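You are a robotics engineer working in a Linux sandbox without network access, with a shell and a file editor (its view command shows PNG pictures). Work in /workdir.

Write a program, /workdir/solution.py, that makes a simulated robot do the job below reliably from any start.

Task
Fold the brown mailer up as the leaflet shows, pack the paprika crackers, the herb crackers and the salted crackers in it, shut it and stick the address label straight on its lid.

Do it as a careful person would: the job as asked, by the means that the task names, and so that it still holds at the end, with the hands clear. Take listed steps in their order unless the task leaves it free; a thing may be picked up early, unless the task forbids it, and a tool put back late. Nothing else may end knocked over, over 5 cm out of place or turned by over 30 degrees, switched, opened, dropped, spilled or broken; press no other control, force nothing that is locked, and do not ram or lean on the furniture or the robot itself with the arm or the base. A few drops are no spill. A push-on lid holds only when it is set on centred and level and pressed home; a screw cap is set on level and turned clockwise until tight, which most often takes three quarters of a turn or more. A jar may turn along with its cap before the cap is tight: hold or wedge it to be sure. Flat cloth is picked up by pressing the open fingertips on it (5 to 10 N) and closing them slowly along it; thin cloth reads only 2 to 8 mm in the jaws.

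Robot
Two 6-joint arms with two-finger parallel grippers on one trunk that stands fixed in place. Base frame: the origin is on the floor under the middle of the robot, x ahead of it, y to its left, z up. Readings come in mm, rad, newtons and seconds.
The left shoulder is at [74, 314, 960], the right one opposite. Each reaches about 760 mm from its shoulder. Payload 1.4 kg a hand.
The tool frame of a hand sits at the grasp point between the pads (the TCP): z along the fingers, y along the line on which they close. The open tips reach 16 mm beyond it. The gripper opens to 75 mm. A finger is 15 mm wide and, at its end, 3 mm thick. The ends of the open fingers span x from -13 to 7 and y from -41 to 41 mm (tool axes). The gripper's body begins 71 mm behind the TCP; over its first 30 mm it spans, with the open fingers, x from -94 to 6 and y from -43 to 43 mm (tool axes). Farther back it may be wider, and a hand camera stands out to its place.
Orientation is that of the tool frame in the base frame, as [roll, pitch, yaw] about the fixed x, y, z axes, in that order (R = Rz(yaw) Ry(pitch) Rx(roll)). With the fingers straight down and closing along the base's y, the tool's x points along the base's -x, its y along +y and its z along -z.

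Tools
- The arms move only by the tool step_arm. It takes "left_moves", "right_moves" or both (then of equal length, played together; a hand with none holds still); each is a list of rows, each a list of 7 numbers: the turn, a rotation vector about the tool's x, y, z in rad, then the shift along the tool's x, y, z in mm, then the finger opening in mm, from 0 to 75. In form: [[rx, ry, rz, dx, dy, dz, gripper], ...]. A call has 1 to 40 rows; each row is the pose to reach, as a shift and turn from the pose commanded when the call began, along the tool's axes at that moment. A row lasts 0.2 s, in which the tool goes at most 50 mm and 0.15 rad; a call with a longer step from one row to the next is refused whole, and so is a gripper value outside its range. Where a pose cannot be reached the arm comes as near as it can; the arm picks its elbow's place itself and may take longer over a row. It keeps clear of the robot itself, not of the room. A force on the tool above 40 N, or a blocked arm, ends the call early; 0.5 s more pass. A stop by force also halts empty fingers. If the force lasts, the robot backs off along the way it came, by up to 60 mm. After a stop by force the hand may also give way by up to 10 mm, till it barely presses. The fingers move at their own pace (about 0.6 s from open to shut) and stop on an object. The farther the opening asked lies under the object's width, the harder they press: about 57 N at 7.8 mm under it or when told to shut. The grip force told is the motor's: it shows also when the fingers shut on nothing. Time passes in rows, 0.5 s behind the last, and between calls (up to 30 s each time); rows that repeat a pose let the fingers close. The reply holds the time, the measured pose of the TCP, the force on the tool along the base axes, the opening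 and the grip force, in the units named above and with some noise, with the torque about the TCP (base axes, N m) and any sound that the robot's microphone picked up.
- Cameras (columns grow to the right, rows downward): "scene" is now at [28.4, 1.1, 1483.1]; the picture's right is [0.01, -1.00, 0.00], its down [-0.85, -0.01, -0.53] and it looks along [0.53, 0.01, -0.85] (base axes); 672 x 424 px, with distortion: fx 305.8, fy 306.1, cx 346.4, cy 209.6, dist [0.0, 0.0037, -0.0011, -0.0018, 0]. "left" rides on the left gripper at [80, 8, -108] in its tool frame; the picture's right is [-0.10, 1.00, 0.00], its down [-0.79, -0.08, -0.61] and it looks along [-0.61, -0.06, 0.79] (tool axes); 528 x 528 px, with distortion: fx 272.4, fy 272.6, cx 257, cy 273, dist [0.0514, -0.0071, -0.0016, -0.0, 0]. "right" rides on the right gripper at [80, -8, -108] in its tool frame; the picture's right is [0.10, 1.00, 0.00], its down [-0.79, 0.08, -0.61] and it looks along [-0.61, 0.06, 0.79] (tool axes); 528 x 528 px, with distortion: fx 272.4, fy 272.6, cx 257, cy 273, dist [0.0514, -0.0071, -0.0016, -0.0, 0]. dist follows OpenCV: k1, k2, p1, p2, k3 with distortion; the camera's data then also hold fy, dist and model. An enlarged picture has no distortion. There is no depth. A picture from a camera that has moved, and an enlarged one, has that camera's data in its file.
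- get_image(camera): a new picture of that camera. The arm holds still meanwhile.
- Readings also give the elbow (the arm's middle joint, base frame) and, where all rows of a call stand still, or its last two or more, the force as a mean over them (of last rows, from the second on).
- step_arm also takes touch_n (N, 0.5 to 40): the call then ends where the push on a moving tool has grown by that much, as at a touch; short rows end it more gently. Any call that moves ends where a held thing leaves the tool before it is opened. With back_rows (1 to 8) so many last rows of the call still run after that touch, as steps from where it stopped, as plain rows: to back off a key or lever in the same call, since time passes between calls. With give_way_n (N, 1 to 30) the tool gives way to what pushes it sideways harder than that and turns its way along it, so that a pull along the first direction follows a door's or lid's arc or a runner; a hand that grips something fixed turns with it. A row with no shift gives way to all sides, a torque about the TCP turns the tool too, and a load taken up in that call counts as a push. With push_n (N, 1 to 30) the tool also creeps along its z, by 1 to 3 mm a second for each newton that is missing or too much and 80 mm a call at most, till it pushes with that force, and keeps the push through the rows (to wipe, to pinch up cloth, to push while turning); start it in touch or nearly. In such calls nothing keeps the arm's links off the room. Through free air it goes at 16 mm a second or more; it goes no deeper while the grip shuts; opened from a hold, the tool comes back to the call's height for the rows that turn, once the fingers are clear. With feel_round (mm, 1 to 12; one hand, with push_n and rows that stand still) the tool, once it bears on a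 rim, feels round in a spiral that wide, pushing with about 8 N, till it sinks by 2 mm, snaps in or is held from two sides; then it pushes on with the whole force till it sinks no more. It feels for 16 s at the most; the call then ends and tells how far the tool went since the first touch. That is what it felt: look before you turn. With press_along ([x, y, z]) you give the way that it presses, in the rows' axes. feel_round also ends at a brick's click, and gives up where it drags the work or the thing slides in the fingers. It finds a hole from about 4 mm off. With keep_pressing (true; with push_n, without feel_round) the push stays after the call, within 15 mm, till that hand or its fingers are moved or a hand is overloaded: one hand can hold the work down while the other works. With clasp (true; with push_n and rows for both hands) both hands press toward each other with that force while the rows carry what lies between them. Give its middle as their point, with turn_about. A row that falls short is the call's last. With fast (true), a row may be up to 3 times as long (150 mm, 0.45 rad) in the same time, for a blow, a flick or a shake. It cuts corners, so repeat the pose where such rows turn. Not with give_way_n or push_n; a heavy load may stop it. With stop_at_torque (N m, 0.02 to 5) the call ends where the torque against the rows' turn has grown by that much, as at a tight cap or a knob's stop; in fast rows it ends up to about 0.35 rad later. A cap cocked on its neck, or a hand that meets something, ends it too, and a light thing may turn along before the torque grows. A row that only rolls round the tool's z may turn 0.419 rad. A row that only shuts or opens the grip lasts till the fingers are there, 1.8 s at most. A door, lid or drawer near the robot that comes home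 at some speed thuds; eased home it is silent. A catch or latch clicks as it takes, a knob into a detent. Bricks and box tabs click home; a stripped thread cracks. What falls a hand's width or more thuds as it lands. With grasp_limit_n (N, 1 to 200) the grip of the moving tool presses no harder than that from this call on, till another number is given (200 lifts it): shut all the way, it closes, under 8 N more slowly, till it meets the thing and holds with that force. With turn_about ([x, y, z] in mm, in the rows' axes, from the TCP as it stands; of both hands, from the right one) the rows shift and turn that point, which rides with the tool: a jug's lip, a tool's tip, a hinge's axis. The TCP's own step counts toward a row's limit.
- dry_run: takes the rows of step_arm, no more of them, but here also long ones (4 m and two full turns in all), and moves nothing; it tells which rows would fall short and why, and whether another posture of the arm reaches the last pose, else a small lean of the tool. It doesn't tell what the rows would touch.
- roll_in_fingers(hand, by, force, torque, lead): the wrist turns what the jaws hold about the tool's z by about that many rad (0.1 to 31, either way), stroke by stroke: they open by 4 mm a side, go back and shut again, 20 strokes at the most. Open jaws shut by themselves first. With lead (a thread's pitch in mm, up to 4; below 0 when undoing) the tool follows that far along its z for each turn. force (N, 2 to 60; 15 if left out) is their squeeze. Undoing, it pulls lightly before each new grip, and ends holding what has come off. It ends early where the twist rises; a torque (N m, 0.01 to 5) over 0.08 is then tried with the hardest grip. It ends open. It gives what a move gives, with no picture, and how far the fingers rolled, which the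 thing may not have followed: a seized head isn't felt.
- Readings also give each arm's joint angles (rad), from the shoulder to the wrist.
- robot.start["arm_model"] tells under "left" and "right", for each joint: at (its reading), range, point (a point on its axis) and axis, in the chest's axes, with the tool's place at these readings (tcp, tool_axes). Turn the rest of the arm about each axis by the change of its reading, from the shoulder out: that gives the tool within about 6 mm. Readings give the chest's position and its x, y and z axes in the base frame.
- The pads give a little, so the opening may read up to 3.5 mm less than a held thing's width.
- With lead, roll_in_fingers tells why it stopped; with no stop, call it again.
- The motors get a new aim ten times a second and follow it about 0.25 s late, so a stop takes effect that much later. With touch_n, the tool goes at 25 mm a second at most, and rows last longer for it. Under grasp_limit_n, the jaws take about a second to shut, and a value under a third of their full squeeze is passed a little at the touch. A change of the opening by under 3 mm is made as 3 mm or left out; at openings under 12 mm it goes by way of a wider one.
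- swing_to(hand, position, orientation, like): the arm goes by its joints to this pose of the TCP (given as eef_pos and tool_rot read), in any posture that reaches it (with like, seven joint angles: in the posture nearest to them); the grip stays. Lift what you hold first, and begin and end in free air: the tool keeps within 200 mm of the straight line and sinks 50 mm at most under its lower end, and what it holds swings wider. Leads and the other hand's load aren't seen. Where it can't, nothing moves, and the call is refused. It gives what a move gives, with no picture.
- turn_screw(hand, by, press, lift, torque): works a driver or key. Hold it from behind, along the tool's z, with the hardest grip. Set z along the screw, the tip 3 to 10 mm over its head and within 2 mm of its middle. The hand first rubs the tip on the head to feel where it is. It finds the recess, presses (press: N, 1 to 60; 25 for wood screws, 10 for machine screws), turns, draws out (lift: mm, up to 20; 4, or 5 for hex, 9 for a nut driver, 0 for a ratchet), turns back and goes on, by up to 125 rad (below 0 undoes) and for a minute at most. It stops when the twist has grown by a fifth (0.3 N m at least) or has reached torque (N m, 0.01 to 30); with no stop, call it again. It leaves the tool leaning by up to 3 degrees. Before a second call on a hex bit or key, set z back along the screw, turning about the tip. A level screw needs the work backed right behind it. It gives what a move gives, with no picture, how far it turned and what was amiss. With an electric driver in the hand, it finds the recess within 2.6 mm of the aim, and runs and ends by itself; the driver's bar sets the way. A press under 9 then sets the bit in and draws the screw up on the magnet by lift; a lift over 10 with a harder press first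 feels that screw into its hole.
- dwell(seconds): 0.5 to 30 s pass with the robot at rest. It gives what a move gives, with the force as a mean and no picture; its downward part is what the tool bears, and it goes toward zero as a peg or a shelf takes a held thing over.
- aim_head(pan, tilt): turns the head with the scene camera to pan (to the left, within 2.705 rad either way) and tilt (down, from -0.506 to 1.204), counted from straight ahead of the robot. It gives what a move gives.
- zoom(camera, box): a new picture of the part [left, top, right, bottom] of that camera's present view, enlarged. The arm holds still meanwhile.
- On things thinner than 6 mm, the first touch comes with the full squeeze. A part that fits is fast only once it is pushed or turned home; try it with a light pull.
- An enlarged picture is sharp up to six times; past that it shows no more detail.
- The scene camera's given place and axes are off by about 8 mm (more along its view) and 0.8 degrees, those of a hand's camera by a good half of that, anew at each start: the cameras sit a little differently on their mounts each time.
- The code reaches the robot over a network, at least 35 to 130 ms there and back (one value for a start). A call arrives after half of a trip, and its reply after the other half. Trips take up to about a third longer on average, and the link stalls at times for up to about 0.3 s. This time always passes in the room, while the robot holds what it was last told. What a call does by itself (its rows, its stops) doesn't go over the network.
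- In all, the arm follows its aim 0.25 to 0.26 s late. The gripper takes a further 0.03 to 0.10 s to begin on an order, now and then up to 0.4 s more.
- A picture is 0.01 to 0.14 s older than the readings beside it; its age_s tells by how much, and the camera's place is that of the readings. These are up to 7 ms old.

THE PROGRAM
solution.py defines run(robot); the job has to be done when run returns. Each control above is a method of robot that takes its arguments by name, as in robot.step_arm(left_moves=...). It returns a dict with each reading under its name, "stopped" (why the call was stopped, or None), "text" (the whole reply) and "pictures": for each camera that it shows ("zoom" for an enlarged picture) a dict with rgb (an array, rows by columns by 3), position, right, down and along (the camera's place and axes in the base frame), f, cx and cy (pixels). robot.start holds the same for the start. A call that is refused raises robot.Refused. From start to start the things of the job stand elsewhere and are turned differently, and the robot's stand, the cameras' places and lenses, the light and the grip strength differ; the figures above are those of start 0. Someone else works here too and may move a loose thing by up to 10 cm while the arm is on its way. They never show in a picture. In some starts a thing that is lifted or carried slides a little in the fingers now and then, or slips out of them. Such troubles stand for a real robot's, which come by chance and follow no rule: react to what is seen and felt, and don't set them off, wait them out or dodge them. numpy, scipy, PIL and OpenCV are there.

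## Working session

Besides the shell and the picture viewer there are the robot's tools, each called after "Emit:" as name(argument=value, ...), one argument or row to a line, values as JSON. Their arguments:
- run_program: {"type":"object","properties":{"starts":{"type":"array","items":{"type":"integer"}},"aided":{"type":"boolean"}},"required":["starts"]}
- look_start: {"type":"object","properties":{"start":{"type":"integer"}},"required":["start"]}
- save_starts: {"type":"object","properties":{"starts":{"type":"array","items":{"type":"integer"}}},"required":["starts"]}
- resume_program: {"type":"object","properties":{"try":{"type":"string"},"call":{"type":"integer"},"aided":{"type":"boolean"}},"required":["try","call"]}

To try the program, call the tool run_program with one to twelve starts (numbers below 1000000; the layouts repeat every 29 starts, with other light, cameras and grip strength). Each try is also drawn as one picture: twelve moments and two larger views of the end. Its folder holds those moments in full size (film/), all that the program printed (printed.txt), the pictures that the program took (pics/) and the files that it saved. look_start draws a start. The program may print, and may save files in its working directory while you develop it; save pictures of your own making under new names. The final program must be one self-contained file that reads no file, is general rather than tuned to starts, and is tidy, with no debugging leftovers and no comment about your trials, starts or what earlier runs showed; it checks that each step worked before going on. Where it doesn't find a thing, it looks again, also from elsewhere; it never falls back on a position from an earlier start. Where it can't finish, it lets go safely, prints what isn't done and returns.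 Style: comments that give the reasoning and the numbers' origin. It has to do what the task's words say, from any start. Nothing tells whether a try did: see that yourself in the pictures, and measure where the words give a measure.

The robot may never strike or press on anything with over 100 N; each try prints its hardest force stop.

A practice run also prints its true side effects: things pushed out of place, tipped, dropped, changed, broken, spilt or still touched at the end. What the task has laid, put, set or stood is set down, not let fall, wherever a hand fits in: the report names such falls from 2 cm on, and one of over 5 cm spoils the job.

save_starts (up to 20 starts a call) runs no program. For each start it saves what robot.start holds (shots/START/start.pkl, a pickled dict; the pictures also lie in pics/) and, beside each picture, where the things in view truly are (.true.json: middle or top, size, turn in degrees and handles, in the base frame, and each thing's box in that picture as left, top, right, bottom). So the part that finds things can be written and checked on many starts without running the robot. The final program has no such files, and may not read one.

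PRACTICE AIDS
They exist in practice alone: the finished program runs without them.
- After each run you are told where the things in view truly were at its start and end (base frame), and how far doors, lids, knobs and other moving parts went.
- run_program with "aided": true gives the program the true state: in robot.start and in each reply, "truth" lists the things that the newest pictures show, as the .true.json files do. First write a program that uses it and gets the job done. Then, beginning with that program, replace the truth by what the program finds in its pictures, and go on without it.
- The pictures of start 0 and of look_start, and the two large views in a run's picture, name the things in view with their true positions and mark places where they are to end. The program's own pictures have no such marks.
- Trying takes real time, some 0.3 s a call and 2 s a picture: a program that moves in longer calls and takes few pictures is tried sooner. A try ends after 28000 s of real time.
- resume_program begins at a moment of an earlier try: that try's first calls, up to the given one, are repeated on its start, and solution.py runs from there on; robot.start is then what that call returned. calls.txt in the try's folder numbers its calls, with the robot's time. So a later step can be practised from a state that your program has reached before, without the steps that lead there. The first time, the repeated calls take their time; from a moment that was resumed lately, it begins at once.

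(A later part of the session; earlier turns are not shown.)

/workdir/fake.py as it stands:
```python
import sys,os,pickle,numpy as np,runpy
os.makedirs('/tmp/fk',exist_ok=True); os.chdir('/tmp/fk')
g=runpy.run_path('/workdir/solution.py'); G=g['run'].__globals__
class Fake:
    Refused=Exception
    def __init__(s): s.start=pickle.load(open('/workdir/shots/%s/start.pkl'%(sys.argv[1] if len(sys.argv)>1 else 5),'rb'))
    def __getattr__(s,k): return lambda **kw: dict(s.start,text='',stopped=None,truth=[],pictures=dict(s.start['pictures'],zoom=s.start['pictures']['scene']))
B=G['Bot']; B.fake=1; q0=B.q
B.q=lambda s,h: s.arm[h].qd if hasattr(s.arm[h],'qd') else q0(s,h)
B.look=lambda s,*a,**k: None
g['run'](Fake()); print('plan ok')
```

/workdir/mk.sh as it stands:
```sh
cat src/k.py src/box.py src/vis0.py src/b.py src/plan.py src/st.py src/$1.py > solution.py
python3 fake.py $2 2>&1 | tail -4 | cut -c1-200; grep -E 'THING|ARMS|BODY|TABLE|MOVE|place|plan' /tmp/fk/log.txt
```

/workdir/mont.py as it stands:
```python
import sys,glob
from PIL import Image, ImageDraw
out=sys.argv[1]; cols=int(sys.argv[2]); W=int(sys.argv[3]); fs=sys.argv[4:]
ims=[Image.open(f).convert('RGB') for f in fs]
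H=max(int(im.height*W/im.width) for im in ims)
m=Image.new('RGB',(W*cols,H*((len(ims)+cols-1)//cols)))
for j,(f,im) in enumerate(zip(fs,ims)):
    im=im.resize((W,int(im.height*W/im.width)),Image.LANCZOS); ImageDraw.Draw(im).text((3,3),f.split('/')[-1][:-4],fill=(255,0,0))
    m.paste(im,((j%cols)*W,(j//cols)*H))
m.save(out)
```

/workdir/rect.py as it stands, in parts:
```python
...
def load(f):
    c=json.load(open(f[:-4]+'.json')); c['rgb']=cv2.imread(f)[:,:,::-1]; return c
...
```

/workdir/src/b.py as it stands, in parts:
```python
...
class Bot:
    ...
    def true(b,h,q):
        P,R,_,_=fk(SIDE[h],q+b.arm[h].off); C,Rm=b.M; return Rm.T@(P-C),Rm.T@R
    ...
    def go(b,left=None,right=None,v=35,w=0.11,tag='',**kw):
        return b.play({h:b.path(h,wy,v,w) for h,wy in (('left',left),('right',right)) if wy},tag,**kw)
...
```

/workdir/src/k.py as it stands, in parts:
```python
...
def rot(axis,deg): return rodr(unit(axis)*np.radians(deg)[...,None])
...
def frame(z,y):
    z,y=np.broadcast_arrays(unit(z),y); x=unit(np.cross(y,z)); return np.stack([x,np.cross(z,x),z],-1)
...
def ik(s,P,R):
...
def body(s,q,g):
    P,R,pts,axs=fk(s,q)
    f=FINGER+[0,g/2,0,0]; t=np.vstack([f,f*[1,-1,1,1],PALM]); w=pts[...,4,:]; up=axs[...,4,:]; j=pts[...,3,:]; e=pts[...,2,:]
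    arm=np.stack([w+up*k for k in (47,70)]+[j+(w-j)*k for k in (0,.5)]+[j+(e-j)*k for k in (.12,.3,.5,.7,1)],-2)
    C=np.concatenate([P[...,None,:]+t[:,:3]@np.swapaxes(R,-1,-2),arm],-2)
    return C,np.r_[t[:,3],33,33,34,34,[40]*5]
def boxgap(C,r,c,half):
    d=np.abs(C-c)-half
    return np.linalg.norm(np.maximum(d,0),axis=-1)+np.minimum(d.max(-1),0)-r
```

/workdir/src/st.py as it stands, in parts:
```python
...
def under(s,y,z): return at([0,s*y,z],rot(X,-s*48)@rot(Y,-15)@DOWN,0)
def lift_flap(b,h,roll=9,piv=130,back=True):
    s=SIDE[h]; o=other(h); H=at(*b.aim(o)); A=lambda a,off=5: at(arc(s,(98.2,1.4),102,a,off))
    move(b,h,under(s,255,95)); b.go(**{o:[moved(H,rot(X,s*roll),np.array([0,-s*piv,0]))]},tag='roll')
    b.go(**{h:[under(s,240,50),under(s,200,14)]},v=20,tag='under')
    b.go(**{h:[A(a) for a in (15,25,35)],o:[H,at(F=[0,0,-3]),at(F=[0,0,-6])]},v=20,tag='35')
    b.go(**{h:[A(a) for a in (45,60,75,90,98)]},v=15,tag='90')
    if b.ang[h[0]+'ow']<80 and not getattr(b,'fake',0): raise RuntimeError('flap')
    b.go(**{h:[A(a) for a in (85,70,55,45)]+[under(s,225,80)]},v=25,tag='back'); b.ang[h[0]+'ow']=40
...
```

Emit:
resume_program(
  try="060_start5",
  call=115,
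  aided=true,
)

```text
start 5: the program crashed; ended at 261 s after 9 calls; force stops 0; side effects: mailer front is still touched; picture: runs/062_start5/film.png
truly, at the start (base frame, mm): brown mailer middle [450.0, -120.0, 741.0], turned -90.0 degrees; paprika crackers middle [415.0, 313.0, 753.0], turned -174.0 degrees; brown mailer inside top [454.0, -120.0, 743.0], turned -90.0 degrees; herb crackers middle [419.0, 238.0, 753.0], turned 179.0 degrees; salted crackers middle [422.0, 163.0, 753.0], turned -175.0 degrees; address label middle [442.0, -450.0, 815.0], turned -90.0 degrees; brown mailer right front ear middle [366.0, -240.0, 741.0], turned to -0.0 degrees (shut 90.0, open 0.0); brown mailer front wall middle [365.0, -120.0, 741.0], turned to 0.0 degrees (shut 90.0, open 0.0); brown mailer right outer wall middle [450.0, -248.0, 741.0], turned to -0.0 degrees (shut 90.0, open 0.0); brown mailer right wall top middle [450.0, -280.0, 741.0], turned to 0.0 degrees (shut 90.0, open 0.0); brown mailer right inner wall middle [450.0, -312.0, 741.0], turned to 0.0 degrees (shut 90.0, open 0.0); brown mailer left front ear middle [366.0, 0.0, 741.0], turned to -0.0 degrees (shut 90.0, open 0.0); brown mailer right back ear middle [534.0, -240.0, 741.0], turned to 0.0 degrees (shut 90.0, open 0.0); brown mailer back wall middle [536.0, -120.0, 741.0], turned to -0.0 degrees (shut 90.0, open 0.0); brown mailer left outer wall middle [450.0, 8.0, 741.0], turned to -0.0 degrees (shut 90.0, open 0.0); brown mailer left wall top middle [450.0, 40.0, 741.0], turned to 0.0 degrees (shut 90.0, open 0.0)
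truly, at the end (base frame, mm): brown mailer middle [387.0, -21.0, 742.0], turned -88.0 degrees; paprika crackers middle [415.0, 313.0, 753.0], turned -175.0 degrees; brown mailer inside top [391.0, -21.0, 743.0], turned -88.0 degrees; salted crackers middle [447.0, 159.0, 753.0], turned 176.0 degrees; address label middle [442.0, -450.0, 815.0], turned -90.0 degrees; brown mailer left front ear middle [348.0, 78.0, 773.0], turned to 76.4 degrees (shut 90.0, open 0.0); brown mailer front wall middle [327.0, -23.0, 771.0], turned to 83.4 degrees (shut 90.0, open 0.0); brown mailer right front ear middle [354.0, -125.0, 772.0], turned to 71.5 degrees (shut 90.0, open 0.0); brown mailer left outer wall middle [383.0, 100.0, 760.0], turned to 36.7 degrees (shut 90.0, open 0.0); brown mailer right back ear middle [439.0, -121.0, 777.0], turned to 75.1 degrees (shut 90.0, open 0.0); brown mailer left wall top middle [383.0, 126.0, 780.0], turned to 1.1 degrees (shut 90.0, open 0.0); brown mailer right outer wall middle [391.0, -149.0, 742.0], turned to 1.0 degrees (shut 90.0, open 0.0); brown mailer left back ear middle [433.0, 80.0, 779.0], turned to 78.7 degrees (shut 90.0, open 0.0); brown mailer right wall top middle [392.0, -181.0, 742.0], turned to 1.2 degrees (shut 90.0, open 0.0); brown mailer right lid wing middle [504.0, -127.0, 840.0], turned to 1.2 degrees (shut 90.0, open 0.0); brown mailer left inner wall middle [382.0, 151.0, 800.0], turned to 1.2 degrees (shut 90.0, open 0.0)
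truly, parts that move: brown mailer right front ear turns from 90 (shut) to 0 (open) degrees: -0 at the start, -0 to 71.5 on the way, 71.5 at the end; brown mailer front wall turns from 90 (shut) to 0 (open) degrees: 0 at the start, 0 to 84.2 on the way, 83.4 at the end; brown mailer right outer wall turns from 90 (shut) to 0 (open) degrees: -0 at the start, -2 to 1.1 on the way, 1 at the end; brown mailer right wall top turns from 90 (shut) to 0 (open) degrees: 0 at the start, -0.5 to 1.2 on the way, 1.2 at the end; brown mailer right inner wall turns from 90 (shut) to 0 (open) degrees: 0 at the start, -0.3 to 1.2 on the way, 1.2 at the end; brown mailer left front ear turns from 90 (shut) to 0 (open) degrees: -0 at the start, -0 to 76.4 on the way, 76.4 at the end; brown mailer right back ear turns from 90 (shut) to 0 (open) degrees: 0 at the start, 0 to 75.2 on the way, 75.1 at the end; brown mailer back wall turns from 90 (shut) to 0 (open) degrees: -0 at the start, -0 to 60.4 on the way, 60.4 at the end
Traceback (most recent call last):
  File "solution.py", line 478, in run
    lift_flap(b,'right'); b.go(left=[holdpose('left',85)]); carry(b,'left',(350,-62,-5)); let_go(b,'left'); move(b,'left'); observe(b)
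    ~~~~~~~~~^^^^^^^^^^^
  File "solution.py", line 404, in lift_flap
    if b.ang[h[0]+'ow']<80 and not getattr(b,'fake',0): raise RuntimeError('flap')
                                                        ^^^^^^^^^^^^^^^^^^^^^^^^^^
RuntimeError: flap
```

```bash
cd /workdir && cat runs/062_start5/log.txt | cut -c1-220 | tail -20; ls runs/062_start5/film
```

```text
fw=84 lbe=79 lfe=72 low=26 rbe=75 rfe=72
118 carried L e2,-3,4 F0,-1,0 g2.5 | box=1,-2,3,0,1
119 rebase [379. -17.] 0.0
121 roll L e1,-2,3 F2,-1,-1 g2.5 | box=-1,6,10,1,5 fw=80 low=36
122 under R e0,-7,-4 F-1,-4,0 g0.0 | box=0,10,9,1,5 lfe=75 low=43
123 35 L e6,-9,4 F0,0,4 g2.6 R e0,-1,-1 F0,-1,-1 g0.0 | box=8,-4,3,2,1 fw=83 low=37
124 90 R e-2,0,-3 F-1,0,1 g0.0 |
00_245s.png
01_245s.png
02_245s.png
03_259s.png
04_259s.png
05_259s.png
06_259s.png
07_259s.png
08_259s.png
09_261s.png
10_261s.png
11_261s.png
```

View /workdir/runs/062_start5/film.png

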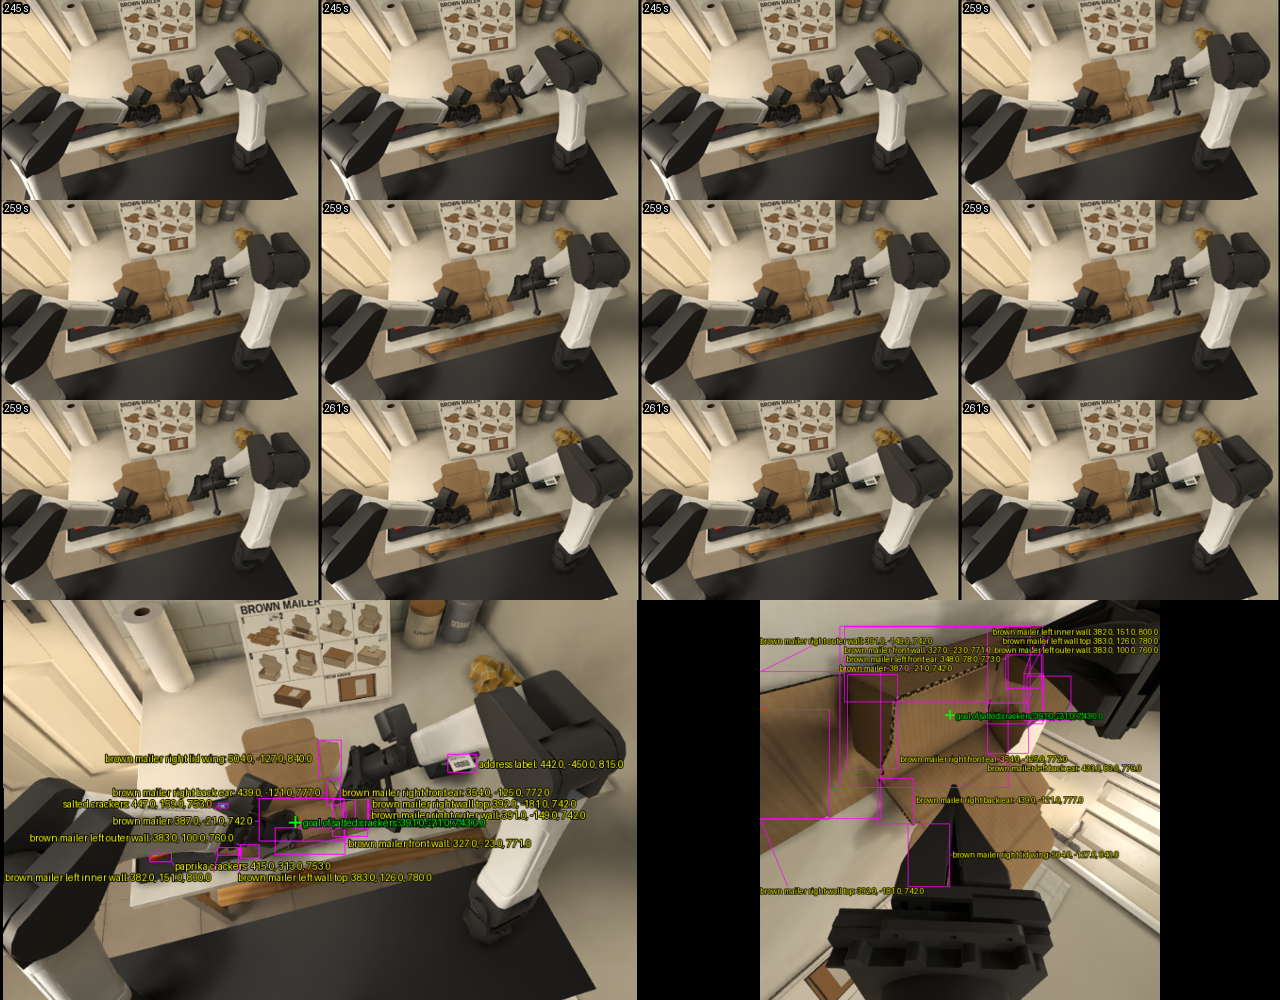

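```bash
cd /workdir && python3 - <<'E'
s=open('src/st.py').read()
s=s.replace("def lift_flap(b,h,roll=9,piv=130,back=True):","def lift_flap(b,h,roll=11,piv=110,back=True):")
s=s.replace("b.go(**{h:[under(s,240,50),under(s,200,14)]},v=20,tag='under')","b.go(**{h:[under(s,242,45),under(s,232,9),under(s,198,9)]},v=15,tag='under')")
open('src/st.py','w').write(s)
E
bash mk.sh e21
```

```text
plan ok
121 under R e0,0,0 F0,0,0 g75.0 | THING feeder 3@4/10 NEAR r:riw 2@7
134  L e0,0,0 F0,0,1 g75.0 | THING tray -1@4/5 NEAR l:liw 5@4
156 carried L e0,0,0 F0,0,1 g75.0 | THING tray 8@4/5 NEAR l:lfe 1@4 NEAR l:lbe 6@4
157 bear L e0,0,0 F0,0,1 g75.0 | THING tray 8@0/4 NEAR l:lfe 1@0 NEAR l:lbe 6@0
```

Emit:
resume_program(
  try="060_start5",
  call=115,
  aided=true,
)

```text
start 5: the program ran to its end; ended at 377 s after 80 calls; force stops 1, the hardest at 40 N; side effects: mailer right side is still touched; mailer right roll is still touched; mailer left side is still touched; mailer left inner is still touched; picture: runs/063_start5/film.png
truly, at the start (base frame, mm): brown mailer middle [450.0, -120.0, 741.0], turned -90.0 degrees; paprika crackers middle [415.0, 313.0, 753.0], turned -174.0 degrees; brown mailer inside top [454.0, -120.0, 743.0], turned -90.0 degrees; herb crackers middle [419.0, 238.0, 753.0], turned 179.0 degrees; salted crackers middle [422.0, 163.0, 753.0], turned -175.0 degrees; address label middle [442.0, -450.0, 815.0], turned -90.0 degrees; brown mailer right front ear middle [366.0, -240.0, 741.0], turned to -0.0 degrees (shut 90.0, open 0.0); brown mailer front wall middle [365.0, -120.0, 741.0], turned to 0.0 degrees (shut 90.0, open 0.0); brown mailer right outer wall middle [450.0, -248.0, 741.0], turned to -0.0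 degrees (shut 90.0, open 0.0); brown mailer right wall top middle [450.0, -280.0, 741.0], turned to 0.0 degrees (shut 90.0, open 0.0); brown mailer right inner wall middle [450.0, -312.0, 741.0], turned to 0.0 degrees (shut 90.0, open 0.0); brown mailer left front ear middle [366.0, 0.0, 741.0], turned to -0.0 degrees (shut 90.0, open 0.0); brown mailer right back ear middle [534.0, -240.0, 741.0], turned to 0.0 degrees (shut 90.0, open 0.0); brown mailer back wall middle [536.0, -120.0, 741.0], turned to -0.0 degrees (shut 90.0, open 0.0); brown mailer left outer wall middle [450.0, 8.0, 741.0], turned to -0.0 degrees (shut 90.0, open 0.0); brown mailer left wall top middle [450.0, 40.0, 741.0], turned to 0.0 degrees (shut 90.0, open 0.0)
truly, at the end (base frame, mm): brown mailer middle [384.0, -187.0, 911.0], turned -102.0 degrees; paprika crackers middle [415.0, 313.0, 753.0], turned -175.0 degrees; brown mailer inside top [388.0, -187.0, 912.0], turned -102.0 degrees; herb crackers middle [419.0, 238.0, 753.0], turned 178.0 degrees; salted crackers middle [447.0, 159.0, 753.0], turned 176.0 degrees; address label middle [442.0, -450.0, 815.0], turned -90.0 degrees; brown mailer left front ear middle [369.0, -88.0, 880.0], turned to 89.5 degrees (shut 90.0, open 0.0); brown mailer left outer wall middle [401.0, -90.0, 881.0], turned to 89.5 degrees (shut 90.0, open 0.0); brown mailer left inner wall middle [400.0, -95.0, 885.0], turned to 88.3 degrees (shut 90.0, open 0.0); brown mailer left wall top middle [401.0, -77.0, 907.0], turned to 92.2 degrees (shut 90.0, open 0.0); brown mailer right front ear middle [337.0, -245.0, 983.0], turned to 89.5 degrees (shut 90.0, open 0.0); brown mailer right wall top middle [368.0, -233.0, 1011.0], turned to 95.2 degrees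 (shut 90.0, open 0.0); brown mailer left back ear middle [432.0, -98.0, 885.0], turned to 89.5 degrees (shut 90.0, open 0.0); brown mailer right outer wall middle [367.0, -252.0, 989.0], turned to 89.4 degrees (shut 90.0, open 0.0); brown mailer right back ear middle [400.0, -254.0, 989.0], turned to 89.5 degrees (shut 90.0, open 0.0); brown mailer front wall middle [328.0, -162.0, 930.0], turned to 89.1 degrees (shut 90.0, open 0.0)
truly, parts that move: brown mailer right front ear turns from 90 (shut) to 0 (open) degrees: -0 at the start, -0 to 90 on the way, 89.5 at the end; brown mailer front wall turns from 90 (shut) to 0 (open) degrees: 0 at the start, 0 to 89.1 on the way, 89.1 at the end; brown mailer right outer wall turns from 90 (shut) to 0 (open) degrees: -0 at the start, -0 to 90.4 on the way, 89.4 at the end; brown mailer right wall top turns from 90 (shut) to 0 (open) degrees: 0 at the start, 0 to 99 on the way, 95.2 at the end; brown mailer right inner wall turns from 90 (shut) to 0 (open) degrees: 0 at the start, 0 to 108 on the way, 84.1 at the end; brown mailer left front ear turns from 90 (shut) to 0 (open) degrees: -0 at the start, -0 to 98.6 on the way, 89.5 at the end; brown mailer right back ear turns from 90 (shut) to 0 (open) degrees: 0 at the start, 0 to 90 on the way, 89.5 at the end; brown mailer back wall turns from 90 (shut) to 0 (open) degrees: -0 at the start, -0 to 87.8 on the way, 87.8 at the end
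```

```bash
cd /workdir && d=$(ls -dt runs/* | head -1); echo $d; cat $d/log.txt | cut -c1-200; tail -3 $d/printed.txt
```

```text
runs/063_start5
fw=84 lbe=79 lfe=72 low=26 rbe=75 rfe=72
118 carried L e2,-3,4 F1,-1,0 g2.5 | box=1,-2,3,0,1
119 rebase [379. -17.] 0.0
121 roll L e2,-2,4 F1,-1,0 g2.6 | box=0,7,10,1,5 fw=80 low=37
122 under R e-2,-1,-2 F1,-1,-1 g0.0 | THING feeder 1@4/10
123 35 L e3,-3,2 F-1,3,9 g2.5 R e3,-5,-3 F2,-1,-1 g0.0 | box=4,1,2,2,0 fw=84 lfe=76 low=32 riw=10 row=22 rwt=11
124 90 R e0,-2,-3 F1,-1,1 g0.0 | rbe=89 rfe=89 riw=6 row=89 rwt=8
125 back R e-2,-1,-1 F-2,1,0 g0.0 | rfe=79 riw=1 row=41 rwt=2
127 carried L e9,3,6 F-2,4,3 g2.5 | box=17,8,3,-2,1 lfe=73 rbe=75
130 rebase [368. -56.] -2.0
133 lid R e-1,1,4 F0,-1,2 g2.1 | box=24,48,5,-6,2 bw=68 l=8 rlw=-4
134 upright R e0,-1,-7 F1,0,5 g2.0 | box=0,42,3,-5,1 bw=86 l=4 rbe=79
135 rebase [369. -14.] -5.0
137  L e3,-2,2 F2,1,-1 g0.0 | THING tray 3@2/5
138 90 L e4,2,2 F0,0,0 g55.8 | box=-4,-2,3,-3,1 lbe=89 lfe=89 liw=4 low=88 lwt=4 rlw=0
139 60 L e0,0,0 F0,1,3 g72.9 | fw=74 lfe=99 liw=16 low=90 lwt=61
140 push L e2,8,-4 F-1,1,1 g51.0 | box=11,5,3,-11,1 fw=83 lfe=90 liw=13 lwt=71 rlw=-8 row=29
141 flat L e6,9,-1 F-2,2,2 g46.0 | box=14,5,3,-13,1 liw=16 lwt=86
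142 round L e-9,4,-5 F-2,0,2 g60.1 | box=8,4,3,-10,1 lwt=91
143 down L e-1,5,1 F-1,0,3 g34.8 | liw=52 lwt=94 rbe=76 row=25 THING tray 3@5/6
144 close L e-1,4,2 F-1,1,4 g25.4 | liw=66 THING tray 8@2/3
145 shut L e0,6,4 F-3,4,7 g9.1 | liw=110 lwt=70 THING tray 8@0/8
    84.9 86.4 90.4 69.9 110.2 N 51.7
147 7 L e-1,5,4 F-2,2,1 g9.4 |
    84.9 86.4 90.3 70.4 109.7 N 16.7
149 drag12 L e-4,5,3 F-2,2,18 g9.4 | liw=106 lwt=74
    84.9 86.4 90.3 74.3 105.9 N 17.1
151 drag16 L e-4,6,4 F-2,1,23 g9.4 | liw=101 lwt=80 heard: click, click
    85.0 86.4 90.3 79.8 100.6 N 17.2
153 drag20 L e-8,8,1 F-2,2,26 g9.6 |
    85.1 86.4 90.3 79.8 100.6 N 18.3
155 rest L e-2,5,3 F-1,1,0 g9.4 |
156 open L e2,0,4 F0,0,-2 g36.5 | box=7,1,2,-9,0
    85.5 86.4 89.6 79.5 99.6 N 0.0
159 press L e-4,1,-4 F0,-1,18 g0.0 | fw=86 liw=86 lwt=95
160 off L e1,-2,6 F0,0,0 g0.0 |
    86.1 86.4 89.5 93.7 85.6 N 35.3
163 anchor L e1,1,1 F0,0,3 g8.8 | THING tray 2@3/9
166 carried L e2,-1,3 F2,-1,-1 g8.8 | box=5,-4,3,-1,1 THING tray 8@1/2
167 bear L e0,0,0 F2,-1,7 g8.8 | THING tray 8@0/4
168 rebase [376.  -4.] -1.0
171 90 R e-2,-2,-2 F1,-2,2 g55.8 | rbe=89 rfe=89 row=88
172 flat R e-3,-6,-5 F-2,-2,3 g55.9 | riw=12 row=90 rwt=99
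173 down R e0,3,1 F-1,-1,4 g37.1 | riw=43
174 close R e1,2,1 F0,1,6 g25.7 | riw=60
    86.9 87.8 90.3 98.5 60.0 N 5.0
176 shut R e2,1,5 F-1,-1,7 g8.5 | box=0,4,1,0,0 riw=108 rwt=72
    86.9 87.8 90.0 72.2 108.0 N 52.1
178 7 R e2,2,3 F0,0,1 g9.1 |
    86.9 87.8 89.9 72.5 107.7 N 13.3
180 drag12 R e1,1,4 F-3,-1,18 g9.2 | riw=99 rwt=81 heard: click, click
    86.9 87.8 90.2 81.2 99.2 N 13.6
182 drag16 R e0,0,2 F-1,0,20 g9.4 |
    86.9 87.8 90.1 81.3 99.1 N 14.1
184 drag20 R e-1,0,0 F0,-1,21 g9.4 | right hand out of reach, approached as far as the arm can: row 1 (row 1: the arm would meet the robot's body; short by 7.0 mm and 0.017 rad)
    86.9 87.8 90.0 82.3 98.1 N 14.8
186 rest R e0,-1,-6 F1,0,13 g9.1 |
187 open R e-36,-19,-46 F0,2,-2 g36.3 | box=-6,-4,5,-2,2
    86.9 87.8 89.6 83.0 97.1 N 0.8
190 press R e-69,-8,-31 F-4,8,30 g16.8 | box=-10,-5,3,-10,1
191 off R e-64,-14,-51 F-4,5,-3 g17.0 | box=-14,-18,10,-10,4 liw=88 lwt=92
    89.1 87.8 89.5 95.1 85.4 N 52.3
195 rebase [ 384. -187.] -12.0
{'fw': 89.1, 'bw': 87.8, 'riw': 84.1, 'rfe': 89.5, 'rwt': 95.2, 'row': 89.4, 'rlw': -0.9, 'rbe': 89.5, 'l': 1.3, 'tf': -0.0, 'lfe': 89.5, 'low': 89.5, 'lwt': 92.2, 'lbe': 89.5, 'liw': 88.3, 'llw': 0.4
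```

```bash
cd /workdir && ls -l --time-style=full-iso solution.py runs/063_start5 runs/063_start5/pics | head -60 | cut -c30-; tail -22 runs/063_start5/calls.txt | cut -c1-150
```

```text
9 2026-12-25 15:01:06.117653936 +0000 solution.py



846 1970-01-01 00:00:00.000000000 +0000 calls.txt
096 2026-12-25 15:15:02.889682775 +0000 film
483 1970-01-01 00:00:00.000000000 +0000 film.png
505 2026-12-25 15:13:33.411028499 +0000 log.txt
096 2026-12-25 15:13:33.389788179 +0000 pics
  0 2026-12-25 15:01:40.184899597 +0000 printed.txt
298 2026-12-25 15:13:33.411028499 +0000 rec.pkl
589 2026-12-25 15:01:38.774483592 +0000 solution.py



95 1970-01-01 00:00:00.000000000 +0000 154_zoom.json
54 1970-01-01 00:00:00.000000000 +0000 154_zoom.png
96 1970-01-01 00:00:00.000000000 +0000 167_zoom.json
76 1970-01-01 00:00:00.000000000 +0000 167_zoom.png
95 1970-01-01 00:00:00.000000000 +0000 172_zoom.json
77 1970-01-01 00:00:00.000000000 +0000 172_zoom.png
72 1970-01-01 00:00:00.000000000 +0000 185_left.json
45 1970-01-01 00:00:00.000000000 +0000 185_left.png
73 1970-01-01 00:00:00.000000000 +0000 187_left.json
91 1970-01-01 00:00:00.000000000 +0000 187_left.png
70 1970-01-01 00:00:00.000000000 +0000 189_left.json
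15 1970-01-01 00:00:00.000000000 +0000 189_left.png
72 1970-01-01 00:00:00.000000000 +0000 191_left.json
85 1970-01-01 00:00:00.000000000 +0000 191_left.png
71 1970-01-01 00:00:00.000000000 +0000 193_left.json
66 1970-01-01 00:00:00.000000000 +0000 193_left.png
73 1970-01-01 00:00:00.000000000 +0000 196_left.json
99 1970-01-01 00:00:00.000000000 +0000 196_left.png
70 1970-01-01 00:00:00.000000000 +0000 201_left.json
29 1970-01-01 00:00:00.000000000 +0000 201_left.png
99 1970-01-01 00:00:00.000000000 +0000 209_zoom.json
56 1970-01-01 00:00:00.000000000 +0000 209_zoom.png
73 1970-01-01 00:00:00.000000000 +0000 216_right.json
93 1970-01-01 00:00:00.000000000 +0000 216_right.png
71 1970-01-01 00:00:00.000000000 +0000 218_right.json
55 1970-01-01 00:00:00.000000000 +0000 218_right.png
71 1970-01-01 00:00:00.000000000 +0000 220_right.json
88 1970-01-01 00:00:00.000000000 +0000 220_right.png
72 1970-01-01 00:00:00.000000000 +0000 222_right.json
43 1970-01-01 00:00:00.000000000 +0000 222_right.png
72 1970-01-01 00:00:00.000000000 +0000 225_right.json
54 1970-01-01 00:00:00.000000000 +0000 225_right.png
73 1970-01-01 00:00:00.000000000 +0000 227_right.json
42 1970-01-01 00:00:00.000000000 +0000 227_right.png
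75 1970-01-01 00:00:00.000000000 +0000 230_right.json
96 1970-01-01 00:00:00.000000000 +0000 230_right.png
72 1970-01-01 00:00:00.000000000 +0000 234_right.json
18 1970-01-01 00:00:00.000000000 +0000 234_right.png
98 1970-01-01 00:00:00.000000000 +0000 237_zoom.json
42 1970-01-01 00:00:00.000000000 +0000 237_zoom.png
174 353.2 s step_arm
175 353.3 s get_image
176 355.5 s step_arm
177 355.6 s get_image
178 357.0 s step_arm
179 357.0 s get_image
180 358.6 s step_arm
181 358.7 s get_image
182 360.1 s step_arm
183 360.2 s get_image
184 361.0 s step_arm
185 361.0 s get_image
186 362.6 s step_arm
187 365.5 s step_arm
188 365.5 s get_image
189 367.9 s step_arm
190 371.3 s step_arm
191 373.5 s step_arm
192 373.6 s get_image
193 376.1 s step_arm
194 377.1 s swing_to
195 377.1 s zoom
```

View /workdir/pics/things.png

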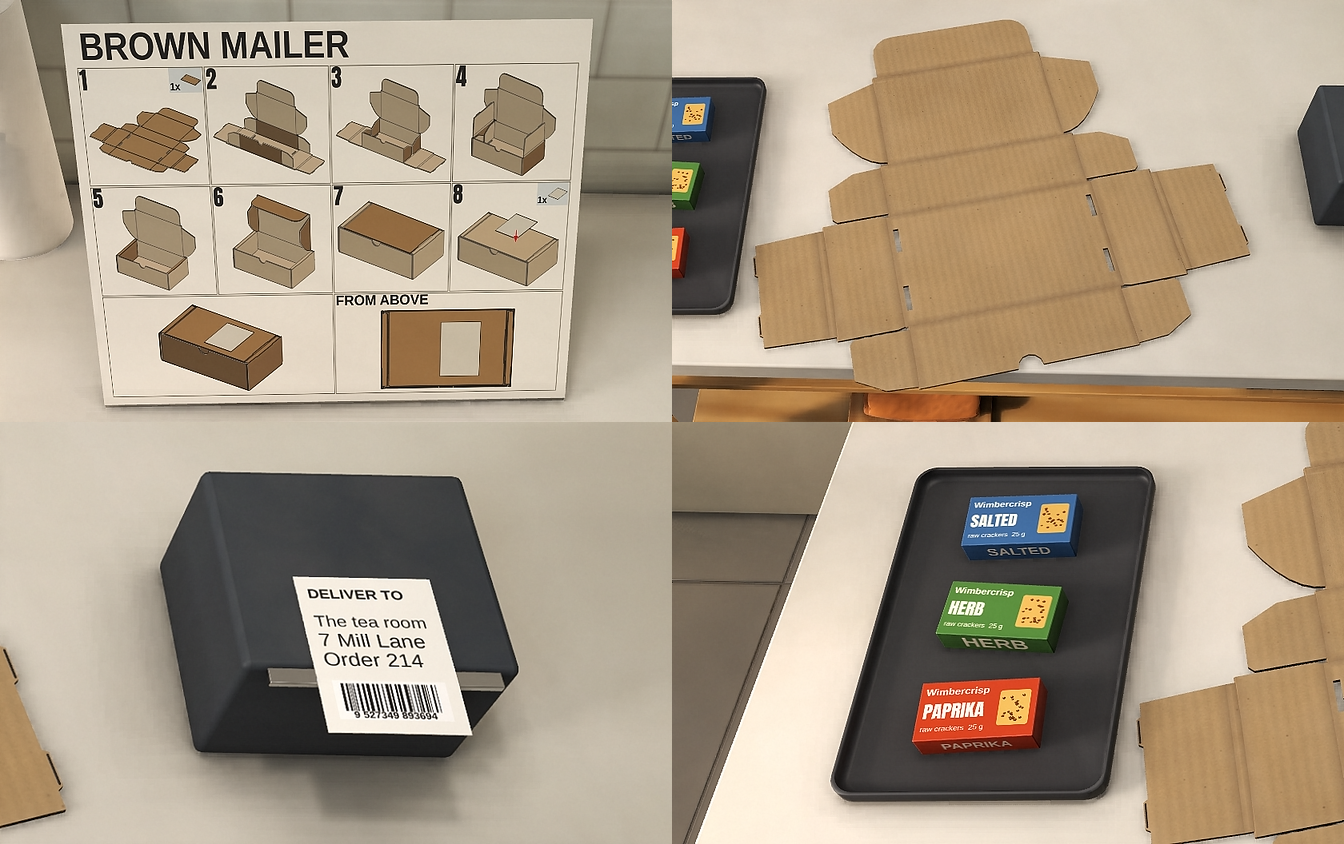

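```bash
cd /workdir && python3 - <<'E'
import json,glob
for s in range(15):
    f=sorted(glob.glob(f'shots/{s}/pics/*scene*.true.json'))
    if not f: print(s,'none'); continue
    d=json.load(open(f[0])); d=d if isinstance(d,list) else d.get('things',d)
    if s==5:
        for t in d:
            if 'mailer ' not in t['name']: print(t)
    o=[]
    for t in d:
        if t['name'] in('brown mailer','address label') or 'crackers' in t['name']:
            o.append('%s %d,%d,%d'%(t['name'][:3],*t['centre'][:2],t['yaw']))
    print(s,' | '.join(sorted(o)))
E
```

```text
0 add 492,-350,-90 | bro 451,-2,-77 | her 508,321,-92 | pap 433,319,-85 | sal 582,324,-86
1 add 424,-404,-94 | bro 408,-48,-93 | her 478,328,-92 | pap 403,325,-85 | sal 553,331,-86
2 add 420,-218,-96 | bro 477,116,-82 | her 515,456,-87 | pap 440,447,-80 | sal 589,466,-81
3 add 426,-414,-91 | bro 434,-57,-86 | her 465,270,-94 | pap 390,270,-87 | sal 540,270,-88
4 add 426,-313,-87 | bro 426,41,-101 | her 506,406,-101 | pap 432,415,-94 | sal 581,396,-95
{'name': 'brown mailer', 'centre': [450.0, -120.0, 741.0], 'size': [196.0, 113.0, 3.0], 'yaw': -90.0, 'tilt': 0, 'foot_top_z': [740.0, 743.0], 'box': [305, 182, 394, 237]}
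{'name': 'paprika crackers', 'centre': [415.0, 313.0, 753.0], 'size': [74.0, 42.0, 18.0], 'yaw': -174.0, 'tilt': 0, 'foot_top_z': [744.0, 762.0], 'box': [153, 240, 178, 277]}
{'name': 'herb crackers', 'centre': [419.0, 238.0, 753.0], 'size': [74.0, 42.0, 18.0], 'yaw': 179.0, 'tilt': 0, 'foot_top_z': [744.0, 762.0], 'box': [189, 232, 210, 268]}
{'name': 'salted crackers', 'centre': [422.0, 163.0, 753.0], 'size': [74.0, 42.0, 18.0], 'yaw': -175.0, 'tilt': 0, 'foot_top_z': [744.0, 762.0], 'box': [220, 223, 246, 259]}
{'name': 'address label', 'centre': [442.0, -450.0, 815.0], 'size': [60.0, 80.0, 0.0], 'yaw': -90.0, 'tilt': 0, 'foot_top_z': [814.0, 816.0], 'box': [464, 151, 501, 182]}
5 add 442,-450,-90 | bro 450,-120,-90 | her 419,238,179 | pap 415,313,-174 | sal 422,163,-175
6 add 455,-264,-96 | bro 477,101,-75 | her 515,420,-94 | pap 440,420,-87 | sal 590,420,-88
7 add 401,-464,-95 | bro 409,-101,-68 | her 590,234,-102 | pap 516,245,-95 | sal 665,224,-96
8 add 392,-450,-90 | bro 393,-52,-86 | her 465,251,-109 | pap 393,271,-102 | sal 538,231,-103
9 add 443,-384,-73 | bro 451,20,-98 | her 497,337,-101 | pap 422,346,-94 | sal 571,328,-95
10 add 378,-371,-82 | bro 350,-6,-86 | her 415,320,-94 | pap 340,320,-87 | sal 490,320,-88
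11 add 411,-412,-89 | bro 387,-7,-77 | her 535,285,-109 | pap 462,305,-102 | sal 607,266,-103
12 add 386,-326,-77 | bro 426,37,-83 | her 587,367,-93 | pap 512,366,-86 | sal 662,368,-87
13 add 481,-458,-88 | bro 455,-81,-96 | her 523,241,-97 | pap 448,245,-90 | sal 598,237,-91
14 add 422,-237,-91 | bro 468,118,-85 | her 565,431,68 | pap 636,407,75 | sal 494,455,74
```

```bash
cd /workdir && cat > s8.py <<'E'
exec(open('src/k.py').read()); exec(open('src/box.py').read())
L=[(492,-350,-90),(424,-404,-94),(420,-218,-96),(426,-313,-87),(442,-450,-90),(401,-464,-95),(392,-450,-90),(443,-384,-73),(378,-371,-82),(386,-326,-77),(481,-458,-88),(422,-237,-91)]
for az in (-75,-60,-45,-30,0,30,45,60,75):
  for var in (1,-1):
    o=[]
    for x,y,yaw in L:
        Rz=rot(Z,yaw+90); P=np.array([x,y,815])+Rz@[-20,0,0]; best=None
        for d in range(0,70,5):
            R=Rz@rot(Z,az)@rot(Y,d)@frame(X,var*Z); q,sl=ik(-1,P,R); B,r=body(-1,q,30)
            g=boxgap(B,r,[0,0,500],[162,400,360]).min(); f=boxgap((B-[x,y,777])@Rz,r,[52,0,0],[60,60,37]).min()
            if sl>.08 and g>25 and f>3: best=d; break
        o.append('%3s'%best if best is not None else '  -')
    print('%4d %2d'%(az,var),*o)
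E
python3 s8.py; python3 mont.py pics/a.png 4 420 shots/{0,1,2,3,4,6,7,8,9,10,11,12,13,14}/pics/000_scene.png
```

```text
 -75  1   -   -   -   5   -   -   -   -   -   -   -   -
 -75 -1  40  40  40  40  40  40  40  40  40  40  40  40
 -60  1   -   -   -   -   -   -   -  25   -   -  15   5
 -60 -1  15  15  20  15  15  15  15  15  15  15  15  15
 -45  1  15   -   -   -  25  30  35  30  45  60  20   -
 -45 -1  10  15   5  10  20  20  25  25  20  20  15  10
 -30  1  25  30   -  35  25  30  35  30  45  45  25   -
 -30 -1  15  25   5  20  25  25  30  30  40  35  20  10
   0  1  25  25  35  30  20  20  20  15  25  25  15  35
   0 -1  25  30  25  35  25  30  30  25  45  45  20  25
  30  1  10  10  25  15   5   5  10  10  10   5   5  25
  30 -1   -   -  35   -   -   -   -   -   -   -   5  35
  45  1   5  10  20   5   5   5  10  15  10   5  10  15
  45 -1   -   -  30   -   -   -   5   -   5   -   -   -
  60  1  15  15  15  15  25  20  25  35  20  15  30  15
  60 -1   -   -   -   -   -   -   -   -  10  10   -   -
  75  1  40  40  40  40  45  40  40  50  40  40  60  40
  75 -1   -   -   -   -   -   -   -   -   -   -   -   -
```

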